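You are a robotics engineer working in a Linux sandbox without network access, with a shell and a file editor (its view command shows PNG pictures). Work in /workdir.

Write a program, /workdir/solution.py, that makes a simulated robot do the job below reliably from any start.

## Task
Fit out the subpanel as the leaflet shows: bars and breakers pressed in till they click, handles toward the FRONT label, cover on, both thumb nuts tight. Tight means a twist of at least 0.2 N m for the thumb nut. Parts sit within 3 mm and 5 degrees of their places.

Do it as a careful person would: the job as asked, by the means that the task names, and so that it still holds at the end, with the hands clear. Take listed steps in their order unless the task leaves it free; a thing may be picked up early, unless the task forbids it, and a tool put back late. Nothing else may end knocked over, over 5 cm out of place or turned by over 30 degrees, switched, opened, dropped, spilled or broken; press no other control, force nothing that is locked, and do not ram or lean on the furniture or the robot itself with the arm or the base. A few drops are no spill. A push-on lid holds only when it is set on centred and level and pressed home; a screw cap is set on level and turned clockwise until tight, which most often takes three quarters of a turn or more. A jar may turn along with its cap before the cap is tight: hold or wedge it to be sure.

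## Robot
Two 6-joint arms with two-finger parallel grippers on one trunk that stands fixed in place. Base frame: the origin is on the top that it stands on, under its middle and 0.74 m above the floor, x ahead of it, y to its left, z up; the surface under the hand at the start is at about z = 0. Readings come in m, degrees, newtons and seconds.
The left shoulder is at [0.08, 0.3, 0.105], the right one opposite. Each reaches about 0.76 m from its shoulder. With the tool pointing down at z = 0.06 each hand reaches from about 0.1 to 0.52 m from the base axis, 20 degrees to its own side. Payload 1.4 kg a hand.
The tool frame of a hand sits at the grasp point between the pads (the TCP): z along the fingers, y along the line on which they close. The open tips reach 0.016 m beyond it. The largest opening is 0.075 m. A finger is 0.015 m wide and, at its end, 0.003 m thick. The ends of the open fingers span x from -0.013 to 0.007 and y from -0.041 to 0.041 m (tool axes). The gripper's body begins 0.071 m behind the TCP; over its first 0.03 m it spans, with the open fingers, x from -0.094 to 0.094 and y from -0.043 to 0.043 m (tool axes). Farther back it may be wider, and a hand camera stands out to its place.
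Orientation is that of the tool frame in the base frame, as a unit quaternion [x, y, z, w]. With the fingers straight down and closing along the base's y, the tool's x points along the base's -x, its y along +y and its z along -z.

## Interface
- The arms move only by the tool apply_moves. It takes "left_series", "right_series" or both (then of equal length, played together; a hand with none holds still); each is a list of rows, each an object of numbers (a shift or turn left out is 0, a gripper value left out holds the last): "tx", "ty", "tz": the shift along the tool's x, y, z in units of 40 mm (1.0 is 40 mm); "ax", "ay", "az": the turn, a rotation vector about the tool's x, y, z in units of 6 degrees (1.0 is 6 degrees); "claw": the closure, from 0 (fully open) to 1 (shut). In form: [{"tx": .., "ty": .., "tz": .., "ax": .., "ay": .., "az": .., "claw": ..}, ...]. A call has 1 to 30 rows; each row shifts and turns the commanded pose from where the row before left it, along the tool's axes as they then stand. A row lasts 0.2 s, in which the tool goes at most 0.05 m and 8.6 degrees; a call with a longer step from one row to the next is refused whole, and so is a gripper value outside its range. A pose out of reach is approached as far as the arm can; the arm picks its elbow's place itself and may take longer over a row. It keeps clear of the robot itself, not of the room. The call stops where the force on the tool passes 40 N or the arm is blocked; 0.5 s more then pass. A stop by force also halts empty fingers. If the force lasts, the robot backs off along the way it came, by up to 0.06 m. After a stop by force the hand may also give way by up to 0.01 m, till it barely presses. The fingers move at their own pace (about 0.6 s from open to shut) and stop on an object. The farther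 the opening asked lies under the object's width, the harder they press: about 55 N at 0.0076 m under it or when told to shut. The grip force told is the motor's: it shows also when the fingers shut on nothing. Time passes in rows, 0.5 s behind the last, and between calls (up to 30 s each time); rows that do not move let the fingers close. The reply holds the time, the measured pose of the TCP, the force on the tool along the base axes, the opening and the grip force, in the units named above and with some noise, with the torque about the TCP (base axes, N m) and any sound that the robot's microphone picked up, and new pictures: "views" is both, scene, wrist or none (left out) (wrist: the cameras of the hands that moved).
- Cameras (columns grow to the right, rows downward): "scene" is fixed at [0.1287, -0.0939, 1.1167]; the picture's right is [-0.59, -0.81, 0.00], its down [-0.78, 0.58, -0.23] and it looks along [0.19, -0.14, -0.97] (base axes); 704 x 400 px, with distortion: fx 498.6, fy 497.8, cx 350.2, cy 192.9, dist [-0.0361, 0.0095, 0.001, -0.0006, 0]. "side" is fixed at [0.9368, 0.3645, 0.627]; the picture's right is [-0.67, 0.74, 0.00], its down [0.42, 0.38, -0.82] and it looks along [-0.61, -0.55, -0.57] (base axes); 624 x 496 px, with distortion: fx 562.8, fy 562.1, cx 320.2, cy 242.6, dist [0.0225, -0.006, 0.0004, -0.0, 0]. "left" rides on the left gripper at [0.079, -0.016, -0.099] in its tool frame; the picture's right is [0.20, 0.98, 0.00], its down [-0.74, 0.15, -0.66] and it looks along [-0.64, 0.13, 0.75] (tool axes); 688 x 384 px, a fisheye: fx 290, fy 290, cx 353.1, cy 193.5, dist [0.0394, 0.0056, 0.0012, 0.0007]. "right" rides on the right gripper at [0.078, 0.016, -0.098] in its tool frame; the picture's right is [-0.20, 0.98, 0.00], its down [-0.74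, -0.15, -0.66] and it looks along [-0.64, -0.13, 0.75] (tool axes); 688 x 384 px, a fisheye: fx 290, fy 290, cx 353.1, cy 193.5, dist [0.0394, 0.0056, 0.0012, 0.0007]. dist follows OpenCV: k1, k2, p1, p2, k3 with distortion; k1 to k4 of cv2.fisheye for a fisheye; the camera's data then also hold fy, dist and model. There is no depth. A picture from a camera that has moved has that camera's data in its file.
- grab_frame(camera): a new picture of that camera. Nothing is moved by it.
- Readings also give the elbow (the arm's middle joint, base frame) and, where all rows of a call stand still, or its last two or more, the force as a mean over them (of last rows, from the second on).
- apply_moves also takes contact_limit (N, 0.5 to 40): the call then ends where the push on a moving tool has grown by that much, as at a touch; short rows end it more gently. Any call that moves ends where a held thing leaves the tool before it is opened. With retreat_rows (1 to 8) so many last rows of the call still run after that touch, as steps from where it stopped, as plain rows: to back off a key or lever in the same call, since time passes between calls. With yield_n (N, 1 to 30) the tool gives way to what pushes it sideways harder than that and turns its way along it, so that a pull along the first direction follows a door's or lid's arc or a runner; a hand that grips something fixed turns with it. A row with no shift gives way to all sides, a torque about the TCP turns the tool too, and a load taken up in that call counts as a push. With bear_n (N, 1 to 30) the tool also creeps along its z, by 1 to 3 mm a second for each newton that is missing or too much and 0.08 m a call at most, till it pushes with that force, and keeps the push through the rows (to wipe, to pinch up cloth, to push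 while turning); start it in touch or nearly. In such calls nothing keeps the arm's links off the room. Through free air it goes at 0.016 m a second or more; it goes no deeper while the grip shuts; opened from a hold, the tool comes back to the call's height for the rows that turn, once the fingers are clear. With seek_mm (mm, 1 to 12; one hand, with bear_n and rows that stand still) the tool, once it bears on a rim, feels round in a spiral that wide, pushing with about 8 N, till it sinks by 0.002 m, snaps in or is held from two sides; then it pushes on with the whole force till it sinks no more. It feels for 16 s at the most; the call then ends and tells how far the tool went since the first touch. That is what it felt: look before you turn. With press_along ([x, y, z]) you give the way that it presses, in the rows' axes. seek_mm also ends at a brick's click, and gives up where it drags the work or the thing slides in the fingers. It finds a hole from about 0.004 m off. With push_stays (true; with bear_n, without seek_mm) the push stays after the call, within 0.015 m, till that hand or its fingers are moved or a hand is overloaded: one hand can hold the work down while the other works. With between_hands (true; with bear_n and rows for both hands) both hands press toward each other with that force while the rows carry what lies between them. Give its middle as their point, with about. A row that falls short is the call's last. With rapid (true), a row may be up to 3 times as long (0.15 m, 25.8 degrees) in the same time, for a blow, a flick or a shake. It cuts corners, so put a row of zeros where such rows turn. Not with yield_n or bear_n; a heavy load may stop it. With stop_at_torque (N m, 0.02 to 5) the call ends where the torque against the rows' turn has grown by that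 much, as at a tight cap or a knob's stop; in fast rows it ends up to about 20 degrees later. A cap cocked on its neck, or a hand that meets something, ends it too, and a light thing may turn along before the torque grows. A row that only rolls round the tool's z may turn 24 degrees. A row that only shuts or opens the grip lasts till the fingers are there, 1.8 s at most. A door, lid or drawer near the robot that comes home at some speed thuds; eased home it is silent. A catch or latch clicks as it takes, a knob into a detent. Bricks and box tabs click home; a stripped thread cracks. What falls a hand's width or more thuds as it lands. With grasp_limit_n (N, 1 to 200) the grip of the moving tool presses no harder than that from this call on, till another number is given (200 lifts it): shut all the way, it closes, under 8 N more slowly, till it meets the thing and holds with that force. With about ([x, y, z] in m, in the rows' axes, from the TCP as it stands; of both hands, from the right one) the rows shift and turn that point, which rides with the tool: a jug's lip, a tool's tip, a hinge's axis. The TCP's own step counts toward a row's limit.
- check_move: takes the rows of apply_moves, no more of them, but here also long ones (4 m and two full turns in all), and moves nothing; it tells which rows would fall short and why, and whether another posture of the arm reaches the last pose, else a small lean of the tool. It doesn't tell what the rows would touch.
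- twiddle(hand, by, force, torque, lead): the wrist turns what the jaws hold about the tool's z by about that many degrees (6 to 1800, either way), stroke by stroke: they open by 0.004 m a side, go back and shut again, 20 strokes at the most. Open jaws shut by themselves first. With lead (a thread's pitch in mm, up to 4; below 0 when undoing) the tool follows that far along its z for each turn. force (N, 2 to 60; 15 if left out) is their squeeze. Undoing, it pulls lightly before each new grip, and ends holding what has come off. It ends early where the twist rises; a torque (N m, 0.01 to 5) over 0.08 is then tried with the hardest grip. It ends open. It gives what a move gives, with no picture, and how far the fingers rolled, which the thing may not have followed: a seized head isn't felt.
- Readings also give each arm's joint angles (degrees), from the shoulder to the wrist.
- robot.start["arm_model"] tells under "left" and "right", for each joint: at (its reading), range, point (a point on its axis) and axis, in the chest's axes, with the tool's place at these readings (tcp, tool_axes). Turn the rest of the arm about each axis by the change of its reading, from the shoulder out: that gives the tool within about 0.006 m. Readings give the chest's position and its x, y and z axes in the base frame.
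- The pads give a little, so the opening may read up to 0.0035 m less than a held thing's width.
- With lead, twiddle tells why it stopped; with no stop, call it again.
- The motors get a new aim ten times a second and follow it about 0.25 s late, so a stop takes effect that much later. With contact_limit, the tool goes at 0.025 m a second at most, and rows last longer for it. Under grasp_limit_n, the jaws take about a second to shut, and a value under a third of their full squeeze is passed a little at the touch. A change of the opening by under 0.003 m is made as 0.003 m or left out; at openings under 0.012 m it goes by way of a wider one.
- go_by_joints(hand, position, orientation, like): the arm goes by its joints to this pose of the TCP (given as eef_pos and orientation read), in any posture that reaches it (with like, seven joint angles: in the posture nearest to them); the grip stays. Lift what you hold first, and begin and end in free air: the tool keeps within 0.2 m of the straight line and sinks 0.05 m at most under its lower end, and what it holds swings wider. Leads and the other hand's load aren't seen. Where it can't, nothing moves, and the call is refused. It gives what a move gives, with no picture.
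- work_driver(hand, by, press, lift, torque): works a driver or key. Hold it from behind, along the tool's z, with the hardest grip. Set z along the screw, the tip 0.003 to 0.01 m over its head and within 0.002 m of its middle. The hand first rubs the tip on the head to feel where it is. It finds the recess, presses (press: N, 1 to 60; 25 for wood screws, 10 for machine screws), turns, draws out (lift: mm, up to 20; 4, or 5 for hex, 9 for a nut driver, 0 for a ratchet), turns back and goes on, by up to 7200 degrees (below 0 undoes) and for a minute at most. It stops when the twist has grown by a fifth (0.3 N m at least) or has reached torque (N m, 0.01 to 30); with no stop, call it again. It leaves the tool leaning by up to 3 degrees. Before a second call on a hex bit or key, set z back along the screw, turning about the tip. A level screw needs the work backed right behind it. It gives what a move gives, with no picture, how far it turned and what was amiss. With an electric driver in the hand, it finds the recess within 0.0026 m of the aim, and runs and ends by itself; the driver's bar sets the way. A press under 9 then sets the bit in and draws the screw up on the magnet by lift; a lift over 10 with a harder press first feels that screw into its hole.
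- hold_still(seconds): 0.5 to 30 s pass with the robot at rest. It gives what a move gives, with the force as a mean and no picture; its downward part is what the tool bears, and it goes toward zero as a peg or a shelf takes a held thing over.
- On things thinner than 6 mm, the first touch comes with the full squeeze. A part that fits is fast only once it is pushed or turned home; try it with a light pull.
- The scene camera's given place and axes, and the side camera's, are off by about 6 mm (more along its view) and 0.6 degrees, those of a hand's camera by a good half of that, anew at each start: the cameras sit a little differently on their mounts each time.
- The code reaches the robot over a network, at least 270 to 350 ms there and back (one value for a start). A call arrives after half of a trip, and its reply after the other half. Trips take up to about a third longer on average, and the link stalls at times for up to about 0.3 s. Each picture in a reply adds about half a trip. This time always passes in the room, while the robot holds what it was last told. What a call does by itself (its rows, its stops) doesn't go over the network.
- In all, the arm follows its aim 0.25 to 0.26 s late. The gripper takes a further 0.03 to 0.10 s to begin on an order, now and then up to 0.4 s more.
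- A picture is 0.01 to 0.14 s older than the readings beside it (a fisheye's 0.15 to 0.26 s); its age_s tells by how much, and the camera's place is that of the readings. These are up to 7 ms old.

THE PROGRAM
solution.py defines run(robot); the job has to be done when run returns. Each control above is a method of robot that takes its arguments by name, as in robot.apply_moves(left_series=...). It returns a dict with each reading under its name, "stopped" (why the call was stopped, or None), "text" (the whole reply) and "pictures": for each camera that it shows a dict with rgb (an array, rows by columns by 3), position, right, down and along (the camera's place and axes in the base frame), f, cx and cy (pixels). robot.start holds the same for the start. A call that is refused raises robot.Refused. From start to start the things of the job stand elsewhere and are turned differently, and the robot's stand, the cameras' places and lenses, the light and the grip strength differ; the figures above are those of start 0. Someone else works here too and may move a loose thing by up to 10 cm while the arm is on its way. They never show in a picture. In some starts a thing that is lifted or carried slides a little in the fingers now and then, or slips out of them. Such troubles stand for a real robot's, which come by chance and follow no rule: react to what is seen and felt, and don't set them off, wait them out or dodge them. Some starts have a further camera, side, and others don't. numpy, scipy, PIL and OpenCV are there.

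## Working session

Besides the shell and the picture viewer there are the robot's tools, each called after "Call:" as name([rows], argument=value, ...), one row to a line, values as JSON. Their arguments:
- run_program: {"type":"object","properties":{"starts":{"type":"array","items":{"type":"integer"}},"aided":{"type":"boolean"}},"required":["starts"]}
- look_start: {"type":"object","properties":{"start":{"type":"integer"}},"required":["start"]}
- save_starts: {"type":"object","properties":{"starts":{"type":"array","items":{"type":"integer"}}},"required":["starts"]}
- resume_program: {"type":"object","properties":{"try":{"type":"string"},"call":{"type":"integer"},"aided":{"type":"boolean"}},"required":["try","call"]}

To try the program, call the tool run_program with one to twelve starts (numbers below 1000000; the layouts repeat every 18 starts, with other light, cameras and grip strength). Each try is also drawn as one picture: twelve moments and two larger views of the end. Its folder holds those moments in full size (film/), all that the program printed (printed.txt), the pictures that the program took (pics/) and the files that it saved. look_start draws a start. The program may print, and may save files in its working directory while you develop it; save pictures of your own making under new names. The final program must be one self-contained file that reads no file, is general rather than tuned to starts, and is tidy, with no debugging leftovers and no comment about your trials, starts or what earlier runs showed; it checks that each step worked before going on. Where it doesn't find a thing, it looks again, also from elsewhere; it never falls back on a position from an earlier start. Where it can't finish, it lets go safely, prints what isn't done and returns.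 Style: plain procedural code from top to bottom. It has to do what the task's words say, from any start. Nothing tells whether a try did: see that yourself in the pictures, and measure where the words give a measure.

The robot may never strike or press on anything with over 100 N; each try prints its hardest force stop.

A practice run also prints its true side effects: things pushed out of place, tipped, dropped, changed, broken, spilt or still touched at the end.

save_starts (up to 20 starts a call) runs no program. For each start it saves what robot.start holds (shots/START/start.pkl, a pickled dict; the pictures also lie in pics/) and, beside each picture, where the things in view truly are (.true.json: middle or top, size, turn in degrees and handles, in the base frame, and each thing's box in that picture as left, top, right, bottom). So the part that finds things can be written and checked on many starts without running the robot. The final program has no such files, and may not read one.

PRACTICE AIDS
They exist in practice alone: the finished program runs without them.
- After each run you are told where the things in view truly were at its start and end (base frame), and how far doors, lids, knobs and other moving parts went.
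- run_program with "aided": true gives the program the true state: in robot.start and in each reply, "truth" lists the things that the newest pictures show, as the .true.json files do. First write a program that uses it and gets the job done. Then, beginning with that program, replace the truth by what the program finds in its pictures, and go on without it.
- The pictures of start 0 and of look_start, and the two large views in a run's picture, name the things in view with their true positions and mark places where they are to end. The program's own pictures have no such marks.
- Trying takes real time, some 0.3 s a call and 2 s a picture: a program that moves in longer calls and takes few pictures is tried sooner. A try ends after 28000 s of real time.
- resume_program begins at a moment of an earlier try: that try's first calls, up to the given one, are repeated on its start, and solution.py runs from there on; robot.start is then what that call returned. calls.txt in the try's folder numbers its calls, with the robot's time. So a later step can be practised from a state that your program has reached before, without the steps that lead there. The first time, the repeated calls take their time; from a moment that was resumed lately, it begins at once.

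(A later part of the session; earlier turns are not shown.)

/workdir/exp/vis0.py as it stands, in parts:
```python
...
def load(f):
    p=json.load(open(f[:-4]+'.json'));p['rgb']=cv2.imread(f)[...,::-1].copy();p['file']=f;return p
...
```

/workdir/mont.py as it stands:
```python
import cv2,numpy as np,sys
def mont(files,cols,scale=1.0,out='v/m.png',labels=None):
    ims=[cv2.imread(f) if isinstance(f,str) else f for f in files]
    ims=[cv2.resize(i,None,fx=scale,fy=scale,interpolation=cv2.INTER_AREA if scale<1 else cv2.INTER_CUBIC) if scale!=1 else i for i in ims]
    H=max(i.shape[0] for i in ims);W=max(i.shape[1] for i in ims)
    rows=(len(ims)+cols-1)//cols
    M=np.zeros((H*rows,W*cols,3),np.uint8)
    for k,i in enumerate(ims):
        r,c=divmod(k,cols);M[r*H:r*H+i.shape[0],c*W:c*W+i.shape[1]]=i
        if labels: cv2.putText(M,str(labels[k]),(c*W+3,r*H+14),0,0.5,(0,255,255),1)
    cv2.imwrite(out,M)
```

View /workdir/v/m1.png

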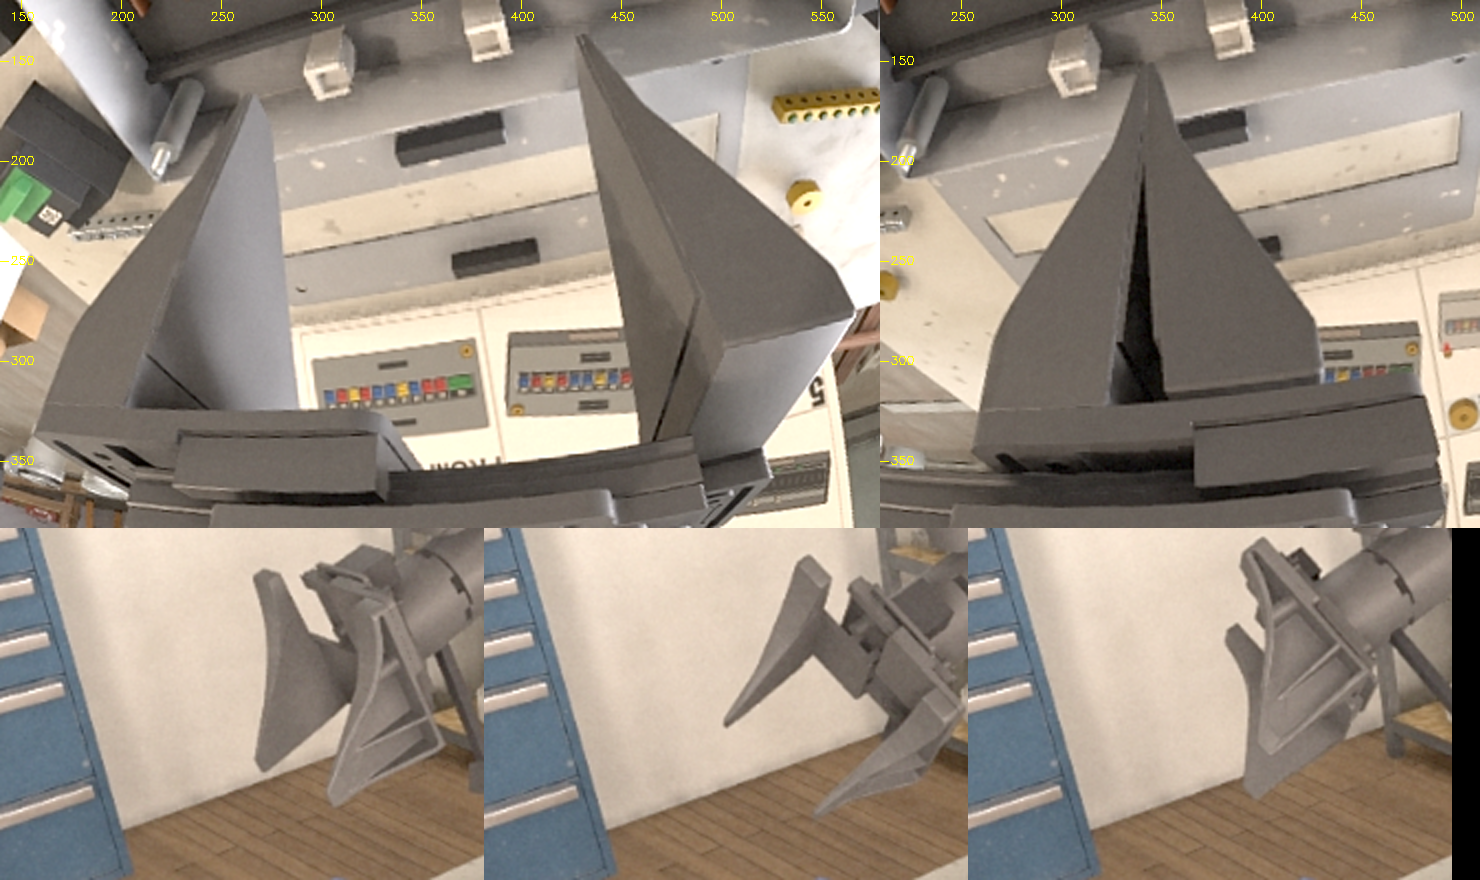

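```bash
cd /workdir && ls && ls exp runs v | head -150
```

```text
exp
mont.py
pics
runs
shots
solution.py
src
start0
tr.py
v
exp:
G.pkl
G3.pkl
arm1.py
arm2.py
arm3.py
base0.py
cal.pkl
cal2.pkl
cal3.pkl
cal3s.pkl
cams4.pkl
cams4b.pkl
enc.py
geo1.py
geo2.py
geo3.py
geo4.py
geo5.py
geo6.py
id1.py
vis0.py

runs:
002_start17
003_start4
004_start4
005_start0
006_start10
006_start13
006_start14
007_start10
007_start4

v:
m1.png
m2.png
m3.png
z.png
```

```bash
cd /workdir && cat exp/base0.py && cat exp/vis0.py
```

```text
import numpy as np, cv2, pickle, time
from scipy.spatial.transform import Rotation as Ro
np.set_printoptions(precision=4,suppress=True,linewidth=170)
SIDE={'left':1.0,'right':-1.0}
def rot(v): return Ro.from_rotvec(v).as_matrix()
def rvec(R): return Ro.from_matrix(R).as_rotvec()
def rx(a): return rot([np.radians(a),0,0])
def ry(a): return rot([0,np.radians(a),0])
def rz(a): return rot([0,0,np.radians(a)])
def pose(p,R=np.eye(3)):
    T=np.eye(4);T[:3,:3]=R;T[:3,3]=p;return T
inv=np.linalg.inv
DOWN=np.diag([-1.,1,-1])
def fk(hand,q):
    # yaw, q2,q3,q4, side tilt, roll
    R=rz(q[0]);p=np.array([0.06,0.3*SIDE[hand],0.105])+R@[0.02,0,0]
    R=R@ry(q[1]);p=p+R@[0,0,0.264]
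    R=R@ry(q[2]-90);p=p+R@[0.245,0,0.06]
    R=R@ry(q[3]-90);p=p+R@[0,0,-0.074]
    R=R@rx(q[4])@DOWN@rz(q[5])
    return pose(p+R@[0.044,0,0.1663],R)
LO=np.array([-140,-88,2,-88,-88,-118.]);HI=np.array([140,118,175,88,88,118.])
def ik(hand,T):
    R=T[:3,:3];W=T[:3,3]-R@[0.044,0,0.1663]-[0.06,0.3*SIDE[hand],0.105]
    yaw=np.degrees(np.arctan2(W[1],W[0]));Rl=rz(-yaw)@R;z=Rl[:,2]
    q5=np.degrees(np.arcsin(z[1]));ph=np.degrees(np.arctan2(-z[0],-z[2]))
    M=(ry(ph)@rx(q5)@DOWN).T@Rl;q6=np.degrees(np.arctan2(M[1,0],M[0,0]))
    r=np.hypot(W[0],W[1])-0.02+0.074*np.sin(np.radians(ph));h=W[2]+0.074*np.cos(np.radians(ph))
    a,b=0.264,np.hypot(.245,.06);d=np.hypot(r,h);c=(d*d-a*a-b*b)/(2*a*b)
    if abs(c)>1: return None
    e=np.arccos(c);q2=np.degrees(np.arctan2(r,h)-np.arctan2(b*np.sin(e),a+b*np.cos(e)))
    q3=np.degrees(e+np.arctan2(.06,.245))
    q=np.array([yaw,q2,q3,ph+180-q2-q3,q5,q6])
    return q if (q>=LO).all() and (q<=HI).all() else None
def myq(hand,j):
    s=SIDE[hand];return np.array([-s*j[0],j[1],j[3],j[4],s*(j[5]-90),-s*j[6]])
def meas(r,h): return pose(r[h+'_eef_pos'],Ro.from_quat(r[h+'_orientation']).as_matrix())
def row(A,B):
    D=inv(A)@B;t=D[:3,3]/0.04;a=np.degrees(rvec(D[:3,:3]))/6
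    return dict(tx=t[0],ty=t[1],tz=t[2],ax=a[0],ay=a[1],az=a[2])
def diff(A,B): return np.r_[(B[:3,3]-A[:3,3])*1000,np.degrees(rvec(B[:3,:3]@A[:3,:3].T))]
def jpath(hand,A,B,step=0.04,turn=7):
    qa,qb=ik(hand,A),ik(hand,B);n=1
    while True:
        P=[A]+[fk(hand,qa+(qb-qa)*k/n) for k in range(1,n)]+[B]
        D=[diff(a,b) for a,b in zip(P,P[1:])]
        if max(np.linalg.norm(d[:3]) for d in D)<step*1000 and max(np.linalg.norm(d[3:]) for d in D)<turn: return P
        n+=1
def lpath(A,B,step=0.04,turn=7):
    d=diff(A,B);n=int(max(np.linalg.norm(d[:3])/1000/step,np.linalg.norm(d[3:])/turn))+1
    return [pose(A[:3,3]+d[:3]/1000*k/n,rot(np.radians(d[3:])*k/n)@A[:3,:3]) for k in range(n+1)]
def rows(P): return [row(a,b) for a,b in zip(P,P[1:])]
def cam_pose(p): 
    R=np.array([p['right'],p['down'],p['along']]).T;U,_,V=np.linalg.svd(R);return pose(p['position'],U@V)
def proj(p,X):
    X=np.asarray(X,float);k=p['dist'];z=X[...,2]
    if p['model']=='fisheye':
        r=np.hypot(X[...,0],X[...,1])+1e-12;t=np.arctan2(r,z);t2=t*t
        s=t*(1+t2*(k[0]+t2*(k[1]+t2*(k[2]+t2*k[3]))))/r;x,y=X[...,0]*s,X[...,1]*s
    else:
        a,b=X[...,0]/z,X[...,1]/z;r=a*a+b*b;s=1+r*(k[0]+r*(k[1]+r*k[4]))
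        x=a*s+2*k[2]*a*b+k[3]*(r+2*a*a);y=b*s+k[2]*(r+2*b*b)+2*k[3]*a*b
    return np.stack([p['f']*x+p['cx'],p['fy']*y+p['cy']],-1)
def tf(T,X): return np.asarray(X)@T[:3,:3].T+T[:3,3]
def rays(p,uv):
    uv=np.asarray(uv,float);x=(uv[...,0]-p['cx'])/p['f'];y=(uv[...,1]-p['cy'])/p['fy'];k=p['dist']
    if p['model']=='fisheye':
        d=np.hypot(x,y)+1e-12;t=d.copy()
        for _ in range(6):
            t2=t*t;t=d/(1+t2*(k[0]+t2*(k[1]+t2*(k[2]+t2*k[3]))))
        s=np.sin(t)/d;return np.stack([x*s,y*s,np.cos(t)],-1)
    a,b=x.copy(),y.copy()
    for _ in range(6):
        r=a*a+b*b;s=1+r*(k[0]+r*(k[1]+r*k[4]))
        a,b=(x-2*k[2]*a*b-k[3]*(r+2*a*a))/s,(y-k[2]*(r+2*b*b)-2*k[3]*a*b)/s
    v=np.stack([a,b,np.ones_like(a)],-1);return v/np.linalg.norm(v,axis=-1,keepdims=True)
exec(open('/workdir/exp/base0.py').read())
from scipy.spatial import ConvexHull
from scipy.optimize import least_squares
import itertools, json, glob, sys
sys.path.insert(0,'/workdir')
from mont import mont
def solid(points,colour):
    pts=np.asarray(points,float)/1000
    hull=ConvexHull(pts)
    planes,face=np.unique(np.round(hull.equations,5)+0.0,axis=0,return_inverse=True)
    edges={tuple(sorted(np.delete(tri,k))) for i,tri in enumerate(hull.simplices) for k in range(3) if face[i]!=face[hull.neighbors[i,k]]}
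    mid=(pts.max(0)+pts.min(0))/2
    return dict(points=pts,planes=planes,edges=np.array(sorted(edges)),colour=np.array(colour,float),mid=mid,radius=np.linalg.norm(pts-mid,axis=1).max())
FAST=[False]
def box(x,y,z,colour):
    p=list(itertools.product(x,y,z))
    return dict(points=np.array(p)/1000) if FAST[0] else solid(p,colour)
def post(x,y,r,z,colour,n=16):
    a=np.arange(n)*2*np.pi/n
    p=[(x+r*np.cos(t),y+r*np.sin(t),h) for t in a for h in z]
    return dict(points=np.array(p)/1000) if FAST[0] else solid(p,colour)
TABLE=np.array([150,146,135.])
def cast(world,C,d):
    """world: list of (solids,T). C camera pose. d rays (cam frame)"""
    D=d@C[:3,:3].T;o=C[:3,3]
    depth=np.where(D[:,2]<-1e-3,-o[2]/np.minimum(D[:,2],-1e-3),9.)+2e-4
    who=np.full(len(d),-1);col=np.tile(TABLE,(len(d),1));nor=np.tile([0,0,1.],(len(d),1));part=who.copy()
    for w,(solids,T) in enumerate(world):
        ol=T[:3,:3].T@(o-T[:3,3]);Dl=D@T[:3,:3]
        for j,s in enumerate(solids):
            v=s['mid']-ol;i=np.nonzero(Dl@v>np.sqrt(max(v@v-s['radius']**2,0))-1e-9 if v@v>s['radius']**2 else np.ones(len(d),bool))[0]
            if not len(i): continue
            N=s['planes'][:,:3];den=Dl[i]@N.T;den[np.abs(den)<1e-9]=1e-9;t=-(N@ol+s['planes'][:,3])/den
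            ent=np.where(den<0,t,-np.inf);f=ent.argmax(1);t0=ent.max(1);t1=np.where(den>0,t,np.inf).min(1)
            h=(t0<t1)&(t0>0)&(t0<depth[i]);i=i[h]
            depth[i]=t0[h];who[i]=w;part[i]=j;col[i]=s['colour'];nor[i]=N[f[h]]@T[:3,:3].T
    return depth,who,part,col,nor
def edge_samples(pic,C,world,w,gap=4.0,side=1.2):
    solids,T=world[w];M=inv(C)@T;H,W=pic['rgb'].shape[:2]
    A=np.concatenate([s['points'][s['edges'][:,0]] for s in solids]);B=np.concatenate([s['points'][s['edges'][:,1]] for s in solids])
    sid=np.concatenate([[j]*len(s['edges']) for j,s in enumerate(solids)]);ev=np.concatenate([s['edges'] for s in solids])
    L=np.linalg.norm(proj(pic,tf(M,A))-proj(pic,tf(M,B)),axis=1)
    n=np.clip(np.round(L/gap),L>1.0,150).astype(int);e=np.repeat(np.arange(len(n)),n)
    fr=(np.arange(len(e))-np.repeat(np.cumsum(n)-n,n)+.5)/n[e]
    X=A[e]+(B[e]-A[e])*fr[:,None];Xc=tf(M,X);p=proj(pic,Xc)
    t=proj(pic,tf(M,X+(B[e]-A[e])*1e-3))-p;t/=np.linalg.norm(t,axis=1,keepdims=True)+1e-12;nn=t[:,::-1]*[1,-1]
    ok=(p[:,0]>4)&(p[:,0]<W-5)&(p[:,1]>4)&(p[:,1]<H-5)&(Xc[:,2]>0.01)
    if pic['model']=='fisheye': ok&=np.hypot(p[:,0]-pic['cx'],p[:,1]-pic['cy'])<335
    X,Xc,p,nn,e,fr=X[ok],Xc[ok],p[ok],nn[ok],e[ok],fr[ok];k=len(X)
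    dep,who,part,col,nor=cast(world,C,rays(pic,np.concatenate([p-side*nn,p+side*nn,p])))
    r=np.linalg.norm(Xc,axis=1)
    mine=(who[:2*k]==w)&(part[:2*k]==np.tile(sid[e],2))
    seen=(dep[2*k:]>r-0.0012)&(mine[:k]|mine[k:])
    for a in (slice(0,k),slice(k,2*k)): seen&=(dep[a]>r-0.012)|mine[a]
    shade=0.72+0.28*nor[:,2:3];c=(col*shade)[k:2*k]-(col*shade)[:k]
    crease=(nor[:k]*nor[k:2*k]).sum(1)<0.7
    differ=np.abs(col[:k]-col[k:2*k]).max(1)>10
    ok=seen&(differ|crease)&(col[:k,0]>=0)&(col[k:2*k,0]>=0)
    return dict(X=X[ok],p=p[ok],n=nn[ok],c=c[ok],sid=sid[e][ok],ev=ev[e][ok],fr=fr[ok],differ=differ[ok])
def profile(pic,S,reach):
    img=pic.setdefault('soft',cv2.GaussianBlur(pic['rgb'].astype(np.float32),(0,0),0.6))
    d=np.arange(-reach-.5,reach+.51,0.5);t=S['n'][:,::-1]*[1,-1];v=0
    for s in (-1.3,0,1.3):
        m=(S['p'][:,None]+S['n'][:,None]*d[None,:,None]+t[:,None]*s).astype(np.float32)
        v=v+cv2.remap(img,m[...,0],m[...,1],cv2.INTER_LINEAR,borderMode=cv2.BORDER_REPLICATE)/3
    g=v[:,2:]-v[:,:-2];c=S['c']/(np.linalg.norm(S['c'],axis=1,keepdims=True)+1e-6)
    resp=(g*c[:,None]).sum(2)
    loose=np.linalg.norm(S['c'],axis=1)<60
    resp[loose]=np.abs(g[loose].sum(2))/1.73
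    return d[1:-1],resp/(v[:,1:-1].mean(2)+25)
def match(pic,S,reach):
    d,r=profile(pic,S,reach)
    sc=r*np.exp(-0.5*(d/(reach*0.7))**2);pk=np.zeros_like(r,bool);pk[:,1:-1]=(r[:,1:-1]>=r[:,2:])&(r[:,1:-1]>r[:,:-2])
    j=np.clip(np.where(pk,sc,-1).argmax(1),1,len(d)-2);i=np.arange(len(j));a,b,c=r[i,j-1],r[i,j],r[i,j+1]
    off=d[j]+0.5*np.clip(0.5*(a-c)/np.minimum(a-2*b+c,-1e-6),-.5,.5)
    return off,np.clip((b-0.03)/0.12,0,1)*pk[i,j]
def nudge(T,x): return T@pose(x[:3],rot(x[3:]))
def load(f):
    p=json.load(open(f[:-4]+'.json'));p['rgb']=cv2.imread(f)[...,::-1].copy();p['file']=f;return p
def overlay(pic,S,z=2,crop=None,w=None,gam=0.65):
    im=(255*(pic['rgb'][...,::-1]/255.)**gam).astype(np.uint8);im=cv2.resize(im,None,fx=z,fy=z,interpolation=cv2.INTER_CUBIC)
    for k,q in enumerate(S['p']): 
        u=((q+.5)*z-.5).round().astype(int)
        if 0<=u[1]<im.shape[0]-1 and 0<=u[0]<im.shape[1]-1: im[u[1]:u[1]+1+(z>2),u[0]:u[0]+1+(z>2)]=(0,255,255) if w is None or w[k]>0.2 else (255,0,255)
    if crop is not None: im=im[crop[1]*z:crop[3]*z,crop[0]*z:crop[2]*z]
    return im
def positions(shape,g,S):
    FAST[0]=True;s=shape(g);FAST[0]=False
    P=np.concatenate([x['points'] for x in s]);o=np.cumsum([0]+[len(x['points']) for x in s])[S['sid']]
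    a,b=P[o+S['ev'][:,0]],P[o+S['ev'][:,1]];return a+(b-a)*S['fr'][:,None]
def bundle(shape,G,free,views,mask,reaches,prior=3.0):
    """views: list of [pic,C,T,hand,others]; refine C and geometry"""
    G=dict(G)
    for reach in reaches:
        sol=shape(G);D=[]
        for pic,C,T,hand,others in views:
            S=mask(pic,edge_samples(pic,C,[(sol,T)]+others,0,gap=3),hand);off,wt=match(pic,S,reach);q=S['p']+S['n']*off[:,None]
            X0=positions(shape,G,S);dX=[positions(shape,{**G,k:G[k]+1},S)-X0 for k in free];D.append((S,q,wt,X0,np.array(dX)))
        x=np.zeros(len(free)+6*len(views));n=len(free)
        for it in range(6):
            Hs=np.eye(len(x))*1e-6;Hs[:n,:n]+=np.eye(n)/prior**2;b=np.zeros(len(x));b[:n]=x[:n]/prior**2;E=[]
            for i,((pic,C,T,hand,_),(S,q,wt,X0,dX)) in enumerate(zip(views,D)):
                ix=np.r_[np.arange(n),n+6*i+np.arange(6)]
                f=lambda y:((proj(pic,tf(inv(nudge(C,y[n:]*1e-3))@T,X0+np.tensordot(y[:n],dX,1)))-q)*S['n']).sum(1)
                r=f(x[ix]);J=np.array([(f(x[ix]+e*.1)-r)/.1 for e in np.eye(len(ix))]).T
                w=wt/(1+(r/(reach/4))**2);Hs[np.ix_(ix,ix)]+=J.T@(J*w[:,None]);b[ix]+=J.T@(r*w);E.append(np.median(np.abs(r[wt>.3])))
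            x-=np.linalg.solve(Hs,b)
        for j,k in enumerate(free): G[k]=round(float(G[k]+x[j]),2)
        for i,v in enumerate(views): v[1]=nudge(v[1],x[n+6*i:n+6*i+6]*1e-3)
    print(G,np.round(E,2));return G,D
def slopes(pic,blur):
    key=('slope',blur)
    if key not in pic:
        img=cv2.GaussianBlur(pic['rgb'].astype(np.float32),(0,0),blur);level=img.mean(2,keepdims=True)+25
        pic[key]=(np.concatenate([cv2.Sobel(img,-1,1,0)/level,cv2.Sobel(img,-1,0,1)/level],2)*(blur*2.5/8)).reshape(-1,6)
    return pic[key]
def search(pic,S,J,count=2500,n=250,blurs=(3,2,1.3),seed=0):
    """J: N x 2 x P pixel shift per unit-variance parameter"""
    rng=np.random.default_rng(seed);H,W=pic['rgb'].shape[:2]
    mag=np.linalg.norm(S['c'],axis=1);i=np.nonzero(mag>45)[0]
    if len(i)>n: i=rng.choice(i,n,replace=False)
    c=S['c'][i]/mag[i,None];k=np.concatenate([c*S['n'][i,:1],c*S['n'][i,1:]],1).astype(np.float32);p=S['p'][i];J=J[i];P=J.shape[2]
    Jn=(J*S['n'][i,:,None]).sum(1);A=Jn.T@Jn/len(i)
    x=rng.normal(size=(count,P));x[0]=0
    for step,blur in enumerate([b for b in blurs for _ in (0,1)]):
        q=np.rint(p+(x@J.reshape(-1,P).T).reshape(len(x),-1,2)).astype(int)
        g=slopes(pic,blur)[np.clip(q[...,1],0,H-1)*W+np.clip(q[...,0],0,W-1)]
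        sc=np.clip(np.einsum('knc,nc->kn',g,k),-.1,.45).mean(1)-0.002*(x*x).sum(1)
        top=np.argsort(-sc)[:max(30-5*step,5)];best=x[top[0]]
        Lc=np.linalg.cholesky(inv(np.eye(P)*3+A/(blur*.9)**2*P/2))
        x=np.concatenate([x[top],np.repeat(x[top],500//len(top),0)+rng.normal(size=(500//len(top)*len(top),P))@Lc.T])
    return best,sc.max()
def fit6(pic,C0,world,w,hand,tcp,sig=(.005,.005,.005,.05,.05,.015),mask=None):
    sig=np.array(sig)
    f=lambda x:pose(tcp+x[:3]*sig[:3],rot(x[3:]*sig[3:]))@pose(-tcp)@C0
    S=mask(pic,edge_samples(pic,C0,world,w),hand);X=tf(world[w][1],S['X'])
    J=np.stack([(proj(pic,tf(inv(f(e*.01)),X))-S['p'])/.01 for e in np.eye(6)],2)
    x,sc=search(pic,S,J);return f(x),sc
```

```bash
cd /workdir && cat exp/enc.py exp/geo1.py exp/arm3.py exp/id1.py; python -c "
import pickle;print(pickle.load(open('exp/G3.pkl','rb')))"; cat tr.py mont.py; cat shots/0/pics/000_scene.true.json | head -c 2500
```

```text
exec(open('/workdir/exp/geo1.py').read().split("if __name__")[0])
def hull(p,colour): return dict(points=np.array(p)/1000) if FAST[0] else solid(p,colour)
def enclosure(g):
    g=type('g',(),g);s=[]
    for a in (-1,1):
        s.append(box((-g.ox,g.ox),(a*g.oy,a*(g.oy-g.wt)),(0,g.wh),STEEL));s.append(box((a*g.ox,a*(g.ox-g.wt)),(-g.oy,g.oy),(0,g.wh),STEEL))
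        s.append(hull([(x,a*y,z) for x in (-g.px,g.px) for y,z in ((g.ry,g.fl),(g.ry,g.rc),(g.rt,g.rh),(g.ro,g.rh),(g.ro,g.fl))],PAN))
        s.append(post(a*g.sx,a*g.sy,g.sr,(g.fl,g.sh),STEEL));s.append(post(a*g.sx,a*g.sy,g.tr,(g.sh,g.st),(190,190,190)))
        col=WHT if a>0 else GRN
        for b in (-1,1):
            x=a*g.kc+b*g.kx/2;y=a*g.ky
            s.append(box((x-g.kl,x+g.kl),(y-g.kw,y+g.kw),(g.fl,g.kh-g.kd),col))
            s.append(box((x+b*(g.kl-g.ke),x+b*g.kl),(y-g.kw,y+g.kw),(g.kh-g.kd,g.kh),col))
            for c in (-1,1): s.append(box((x-g.kl,x+g.kl),(y+c*g.ki,y+c*g.kw),(g.kh-g.kd,g.kh),col))
    s.append(box((-167,167),(-84,84),(0,g.fl),(100,100,102)))
    s.append(box((-g.nx,g.nx),(-g.n0,-g.n1),(g.fl,g.fl+.2),(150,145,138)))
    s.append(box((-g.pp,g.pp),(-g.ry,g.ry),(g.fl,g.pz),PAN))
    for k in range(12):
        x=(k-5.5)*g.pitch;s.append(box((x-g.bt,x+g.bt),(-g.bl,g.bl),(g.pz,g.bh),COP))
    return s
exec(open('/workdir/exp/vis0.py').read())
G=dict(wh=50,wt=2,fl=3,pz=6,ry=37.5,rw=4,rh=14,px=155,pitch=26,bl=9,bt=1,bh=16,kx=73,kc=29.5,ky=62,kw=8.5,kl=7.5,kh=32,kd=8,ki=5.5,ke=3,sx=150.5,sy=64.5,sr=6,sh=50,tr=3,st=66)
STEEL=(125,128,135);PAN=(40,40,42);COP=(110,45,20);GRN=(50,150,70);WHT=(185,180,170)
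def enclosure(g):
    g=type('g',(),g);s=[]
    for a in (-1,1):
        s.append(box((-168,168),(a*85,a*(85-g.wt)),(0,g.wh),STEEL));s.append(box((a*168,a*(168-g.wt)),(-85,85),(0,g.wh),STEEL))
        s.append(box((-g.px,g.px),(a*g.ry,a*(g.ry+g.rw)),(g.fl,g.rh),PAN))
        s.append(post(a*g.sx,a*g.sy,g.sr,(g.fl,g.sh),STEEL));s.append(post(a*g.sx,a*g.sy,g.tr,(g.sh,g.st),(190,190,190)))
        col=WHT if a>0 else GRN
        for b in (-1,1):
            x=a*g.kc+b*g.kx/2;y=a*g.ky
            s.append(box((x-g.kl,x+g.kl),(y-g.kw,y+g.kw),(g.fl,g.kh-g.kd),col))
            s.append(box((x+b*(g.kl-g.ke),x+b*g.kl),(y-g.kw,y+g.kw),(g.kh-g.kd,g.kh),col))
            for c in (-1,1): s.append(box((x-g.kl,x+g.kl),(y+c*g.ki,y+c*g.kw),(g.kh-g.kd,g.kh),col))
    s.append(box((-167,167),(-84,84),(-20,g.fl),(100,100,102)))
    s.append(box((-g.px,g.px),(-g.ry,g.ry),(g.fl,g.pz),PAN))
    for k in range(12):
        x=(k-5.5)*g.pitch;s.append(box((x-g.bt,x+g.bt),(-g.bl,g.bl),(g.pz,g.bh),COP))
    return s
def finger_mask(pic,S,hand):
    u,v=S['p'].T
    if hand=='left': u=2*353.1-u
    poly=np.array([(150,384),(150,330),(252,170),(285,165),(305,305),(440,305),(418,140),(440,138),(565,270),(565,384)],np.float32)
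    ok=np.array([cv2.pointPolygonTest(poly,(float(a),float(b)),False)<0 for a,b in zip(u,v)])
    return {k:x[ok] for k,x in S.items()}
def coarse(pic,C,world,w,hand):
    S=finger_mask(pic,edge_samples(pic,C,world,w),hand)
    keep=np.linalg.norm(S['c'],axis=1)>60;S={k:x[keep] for k,x in S.items()}
    img=cv2.GaussianBlur(np.log(pic['rgb']+20.).astype(np.float32),(0,0),1.5)
    gx,gy=cv2.Sobel(img,-1,1,0),cv2.Sobel(img,-1,0,1);c=S['c']/np.linalg.norm(S['c'],axis=1,keepdims=True)
    Xc=tf(inv(C)@world[w][1],S['X']);best=[]
    a=np.radians(np.arange(-6,6.1,.5))
    for x in itertools.product(a,a,a[::3]):
        p=np.clip(proj(pic,Xc@rot(x)).round().astype(int),0,[687,383]);g=gx[p[:,1],p[:,0]]*S['n'][:,:1]+gy[p[:,1],p[:,0]]*S['n'][:,1:]
        best.append((np.clip((g*c).sum(1),-.3,.8).mean(),x))
    s,x=max(best);return C@pose([0,0,0],rot(x))
def fitcam(pic,C,world,w,hand,reaches=(8,6,4,3,2)):
    for reach in reaches:
        S=finger_mask(pic,edge_samples(pic,C,world,w),hand);off,wt=match(pic,S,reach);q=S['p']+S['n']*off[:,None];X=tf(world[w][1],S['X'])
        f=lambda x:((proj(pic,tf(inv(nudge(C,x)),X))-q)*S['n']).sum(1)*np.sqrt(wt)
        o=least_squares(f,np.zeros(6),loss='cauchy',f_scale=reach/4,x_scale=[.001]*3+[.005]*3);C=nudge(C,o.x)
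    return C,S,wt,np.median(np.abs(o.fun[wt>.3]))
if __name__=='__main__':
    E=pose([.25,-.283,0],rz(-88));world=[(enclosure(G),E)]
    F=sorted(glob.glob('runs/004_start4/pics/*right.png'))[1:15];out=[];ims=[]
    for f in F:
        pic=load(f);C0=cam_pose(pic);C=coarse(pic,C0,world,0,'right');C,S,wt,e=fitcam(pic,C,world,0,'right')
        print(f[-13:],diff(C0,C),e,len(wt));out.append((f,C));ims.append(overlay(pic,S,2,w=wt))
    pickle.dump(out,open('exp/cams4.pkl','wb'))
    mont([ims[i][:560] for i in (4,6)],1,out='v/m1.png')
exec(open('/workdir/exp/vis0.py').read())
D=pickle.load(open('exp/cal3s.pkl','rb'))
def frames(hand,q):
    O=[];A=[]
    R=np.eye(3);p=np.array([0.06,0.3*SIDE[hand],0.105]);O.append(p);A.append(R[:,2])
    R=rz(q[0]);p=p+R@[0.02,0,0];O.append(p);A.append(R[:,1])
    R=R@ry(q[1]);p=p+R@[0,0,0.264];O.append(p);A.append(R[:,1])
    R=R@ry(q[2]-90);p=p+R@[0.245,0,0.06];O.append(p);A.append(R[:,1])
    R=R@ry(q[3]-90);p=p+R@[0,0,-0.074];O.append(p);A.append(R[:,0])
    R=R@rx(q[4])@DOWN@rz(q[5]);O.append(p);A.append(R[:,2])
    return np.array(O),np.array(A),pose(p+R@[0.044,0,0.1663],R)
def torque(hand,q):
    O,A,T=frames(hand,q);m=[(O[1]+O[2])/2,(O[2]+O[3])/2,O[4],tf(T,[-.03,0,-.1])];w=[1.2,1.0,.7,.8];first=[2,3,4,6]
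    return np.array([sum(np.cross(c-O[j],[0,0,-9.8*k])@A[j] for c,k,f in zip(m,w,first) if j<f) for j in range(6)])
def model(x,d):
    q=d['q'];h=d['h'];dq=x['off']+x['comp']*d['tau']+x['play']*np.tanh(d['tau']/.15)+x['lash']*d['dir']+x['gain']*(q-[0,0,90,70,0,0])/50
    T=fk(h,q+dq);T0=fk(h,q)
    T[:3,3]=T[:3,3]+x['keep'][0]*(T0[:3,3]-T[:3,3])
    b=np.array([.06,.3*SIDE[h],0]);B=pose(b+x['bp']/1000,rot(np.radians(x['br'])))@pose(-b)
    T[:3,3]+=rz(q[0])@x['arm']/1000
    return B@T@pose(x['mp']/1000,rot(np.radians(x['mr'])))@d['Mt']
SZ=dict(off=6,comp=6,play=6,lash=6,gain=6,keep=1,bp=3,br=3,mp=3,mr=3,arm=3);SG=dict(off=4,comp=1,play=1,lash=1,gain=1,keep=1,bp=8,br=1,mp=5,mr=.5,arm=10)
def fit(R,use):
    def un(v):
        x={k:np.zeros(n) for k,n in SZ.items()};o=0
        for k in use: x[k]=v[o:o+SZ[k]]*SG[k];o+=SZ[k]
        return x
    res=lambda v:np.r_[np.ravel([diff(d['C']@inv(d['Mt']),model(un(v),d)@inv(d['Mt']))*[1,1,1,3,3,3] for d in R]),v*.5]
    n=sum(SZ[k] for k in use);o=least_squares(res,np.zeros(n),loss='soft_l1',max_nfev=15)
    e=o.fun[:-n].reshape(-1,6)/[1,1,1,3,3,3]
    print('  ',np.abs(e).mean(0).round(2),{k:un(o.x)[k].round(2).tolist() for k in use});return e
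if __name__=='__main__':
  for s,h in ((10,'right'),(14,'left'),(14,'right'),(13,'left'),(13,'right')):
    R=[d for d in D if d['s']==s and d['h']==h];print(s,h)
    for d in R:
        d['tau']=torque(h,d['q']);d['dir']=np.tanh((ik(h,d['B'])-d['q'])/.15)
    for use in (['off','mp','mr'],['off','mp','mr','bp','br'],['off','mp','mr','bp','br','comp'],['off','mp','mr','bp','br','comp','play'],['off','mp','mr','bp','br','comp','play','lash']): fit(R,use)
exec(open('/workdir/exp/arm3.py').read().split("if __name__")[0])
def jac(h,q):
    O,A,T=frames(h,q);return np.r_[np.cross(A,T[:3,3]-O).T,A.T]
def qm(r,h):
    q=myq(h,r[h+'_joint angles']);J=jac(h,q);d=diff(fk(h,q),meas(r,h));J=np.r_[J[:3]*1000*np.pi/180/.06,J[3:]/.05,np.eye(6)/.04]
    return q+np.linalg.lstsq(J,np.r_[d[:3]/.06,d[3:]/.05,np.zeros(6)],rcond=None)[0]
im=np.full((620,1500,3),255,np.uint8)
for n,s in enumerate((10,4)):
    L=pickle.load(open(f'runs/007_start{s}/log.pkl','rb'))
    S=[(ik(h,B),qm(r,h),t) for t,h,r,B in L if t in('stair','wait')];m=len(S)//2
    for k in (0,1):
        c=np.array([x[0] for x in S[k*m:k*m+m]]);q=np.array([x[1] for x in S[k*m:k*m+m]])
        for j in range(6):
            o=np.array([125+250*j,155+310*n]);P=(np.c_[c[:,j]-c[0,j],-(q[:,j]-c[0,j])]*65+o).astype(np.int32)
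            cv2.polylines(im,[P],False,(255*k,0,255-255*k),1,cv2.LINE_AA);cv2.line(im,o+[-110,110],o+[110,-110],(0,160,0))
            for p in P: cv2.circle(im,p,2,(255*k,0,255-255*k))
    for t,h,r,B in L:
        if t in('press','near') and not r['stopped']:
            q=qm(r,h);e=ik(h,B)-q;F=r.get(h+'_mean force');tau=-jac(h,q).T@np.r_[F,r[h+'_wrist_torque']]
            if F[2]>5: print(s,e.round(2),tau.round(2),(tau/np.radians(e)).round(0))
    print([round(r[h+'_width'],4) for t,h,r,B in L if t=='finger'])
cv2.imwrite('v/m1.png',im)
{'wh': 54, 'wt': 2.84, 'fl': 6.86, 'pz': 12.33, 'ry': 37.5, 'rh': 24.02, 'px': 157.78, 'pitch': 25.4, 'bl': 9.01, 'bt': 1.09, 'bh': 22.62, 'kx': 72.57, 'kc': 30.06, 'ky': 61.95, 'kw': 8.7, 'kl': 8.44, 'kh': 37.09, 'kd': 4.37, 'ki': 5.32, 'ke': 4.42, 'sx': 150.2, 'sy': 63.89, 'sr': 7.42, 'sh': 54.46, 'tr': 3.28, 'st': 67.1, 'rc': 19.25, 'rt': 39.45, 'ro': 44.04, 'pp': 156.94, 'nx': 152.19, 'n0': 45.05, 'n1': 53.72, 'ox': 168.05, 'oy': 84.85}
import json,glob,pickle,numpy as np
def truth(s):
    T={}
    for f in sorted(glob.glob(f'shots/{s}/pics/*.true.json')):
        for t in json.load(open(f))['things']:
            T[(t['name'],tuple(t['centre']))]=t
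    return list(T.values())
def start(s): return pickle.load(open(f'shots/{s}/start.pkl','rb'))
import cv2,numpy as np,sys
def mont(files,cols,scale=1.0,out='v/m.png',labels=None):
    ims=[cv2.imread(f) if isinstance(f,str) else f for f in files]
    ims=[cv2.resize(i,None,fx=scale,fy=scale,interpolation=cv2.INTER_AREA if scale<1 else cv2.INTER_CUBIC) if scale!=1 else i for i in ims]
    H=max(i.shape[0] for i in ims);W=max(i.shape[1] for i in ims)
    rows=(len(ims)+cols-1)//cols
    M=np.zeros((H*rows,W*cols,3),np.uint8)
    for k,i in enumerate(ims):
        r,c=divmod(k,cols);M[r*H:r*H+i.shape[0],c*W:c*W+i.shape[1]]=i
        if labels: cv2.putText(M,str(labels[k]),(c*W+3,r*H+14),0,0.5,(0,255,255),1)
    cv2.imwrite(out,M)
{"time_s": 0.0, "things": [{"name": "subpanel enclosure", "centre": [0.296, -0.202, 0.033], "size": [0.336, 0.17, 0.066], "yaw": -91.0, "tilt": 0, "foot_top_z": [0.0, 0.066], "box": [256, 149, 427, 299]}, {"name": "panel cover", "centre": [0.497, -0.205, 0.01], "size": [0.34, 0.174, 0.019], "yaw": -91.0, "tilt": 0, "foot_top_z": [0.0, 0.019], "box": [211, 90, 373, 227]}, {"name": "brass ground bar", "centre": [0.475, 0.025, 0.008], "size": [0.08, 0.01, 0.015], "yaw": -100.0, "tilt": 0, "foot_top_z": [0.0, 0.015], "box": [195, 211, 231, 231]}, {"name": "silver neutral bar", "centre": [0.452, -0.455, 0.008], "size": [0.08, 0.01, 0.015], "yaw": -91.0, "tilt": 0, "foot_top_z": [0.0, 0.015], "box": [374, 100, 404, 123]}, {"name": "green double breaker", "centre": [0.382, -0.442, 0.033], "size": [0.05, 0.074, 0.066], "yaw": -79.0, "tilt": 0, "foot_top_z": [0.0, 0.066], "box": [385, 114, 424, 154]}, {"name": "red twenty amp breaker", "centre": [0.292, 0.017, 0.012], "size": [0.024, 0.074, 0.066], "yaw": -106.0, "tilt": 90, "foot_top_z": [0.0, 0.024], "box":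 [246, 262, 283, 302]}, {"name": "red twenty amp breaker", "centre": [0.265, -0.4, 0.033], "size": [0.024, 0.074, 0.066], "yaw": -90.0, "tilt": 0, "foot_top_z": [0.0, 0.066], "box": [406, 166, 436, 201]}, {"name": "blue fifteen amp breaker", "centre": [0.162, 0.014, 0.033], "size": [0.024, 0.074, 0.066], "yaw": -103.0, "tilt": 0, "foot_top_z": [0.0, 0.066], "box": [284, 315, 309, 354]}, {"name": "yellow twenty five amp breaker", "centre": [0.398, 0.004, 0.033], "size": [0.024, 0.074, 0.066], "yaw": -93.0, "tilt": 0, "foot_top_z": [0.0, 0.066], "box": [224, 224, 254, 260]}, {"name": "blue fifteen amp breaker", "centre": [0.277, -0.454, 0.012], "size": [0.024, 0.074, 0.066], "yaw": -112.0, "tilt": 90, "foot_top_z": [0.0, 0.024], "box": [421, 147, 457, 184]}, {"name": "blue fifteen amp breaker", "centre": [0.283, 0.158, 0.012], "size": [0.024, 0.074, 0.066], "yaw": 73.0, "tilt": 90, "foot_top_z": [0.0, 0.024], "box": [187, 311, 224, 352]}, {"name": "red twenty amp breaker", "centre": [0.38, 0.052, 0.033], "size": [0.024, 0.074, 0.066], "yaw": -90.0, "tilt": 0, "foot_top_z": [0.0, 0.066], "box": [209, 243, 240, 279]}, {"name": "yellow twenty five amp breaker", "centre": [0.188, -0.499, 0.033], "size": [0.024, 0.074, 0.066], "yaw": -102.0, "tilt": 0, "foot_top_z": [0.0, 0.066], "box": [462, 167, 491, 204]}, {"name": "red twenty amp breaker", "centre": [0.435, 0.167, 0.012], "size": [0.024, 0.074, 0.066], "yaw": 139.
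```

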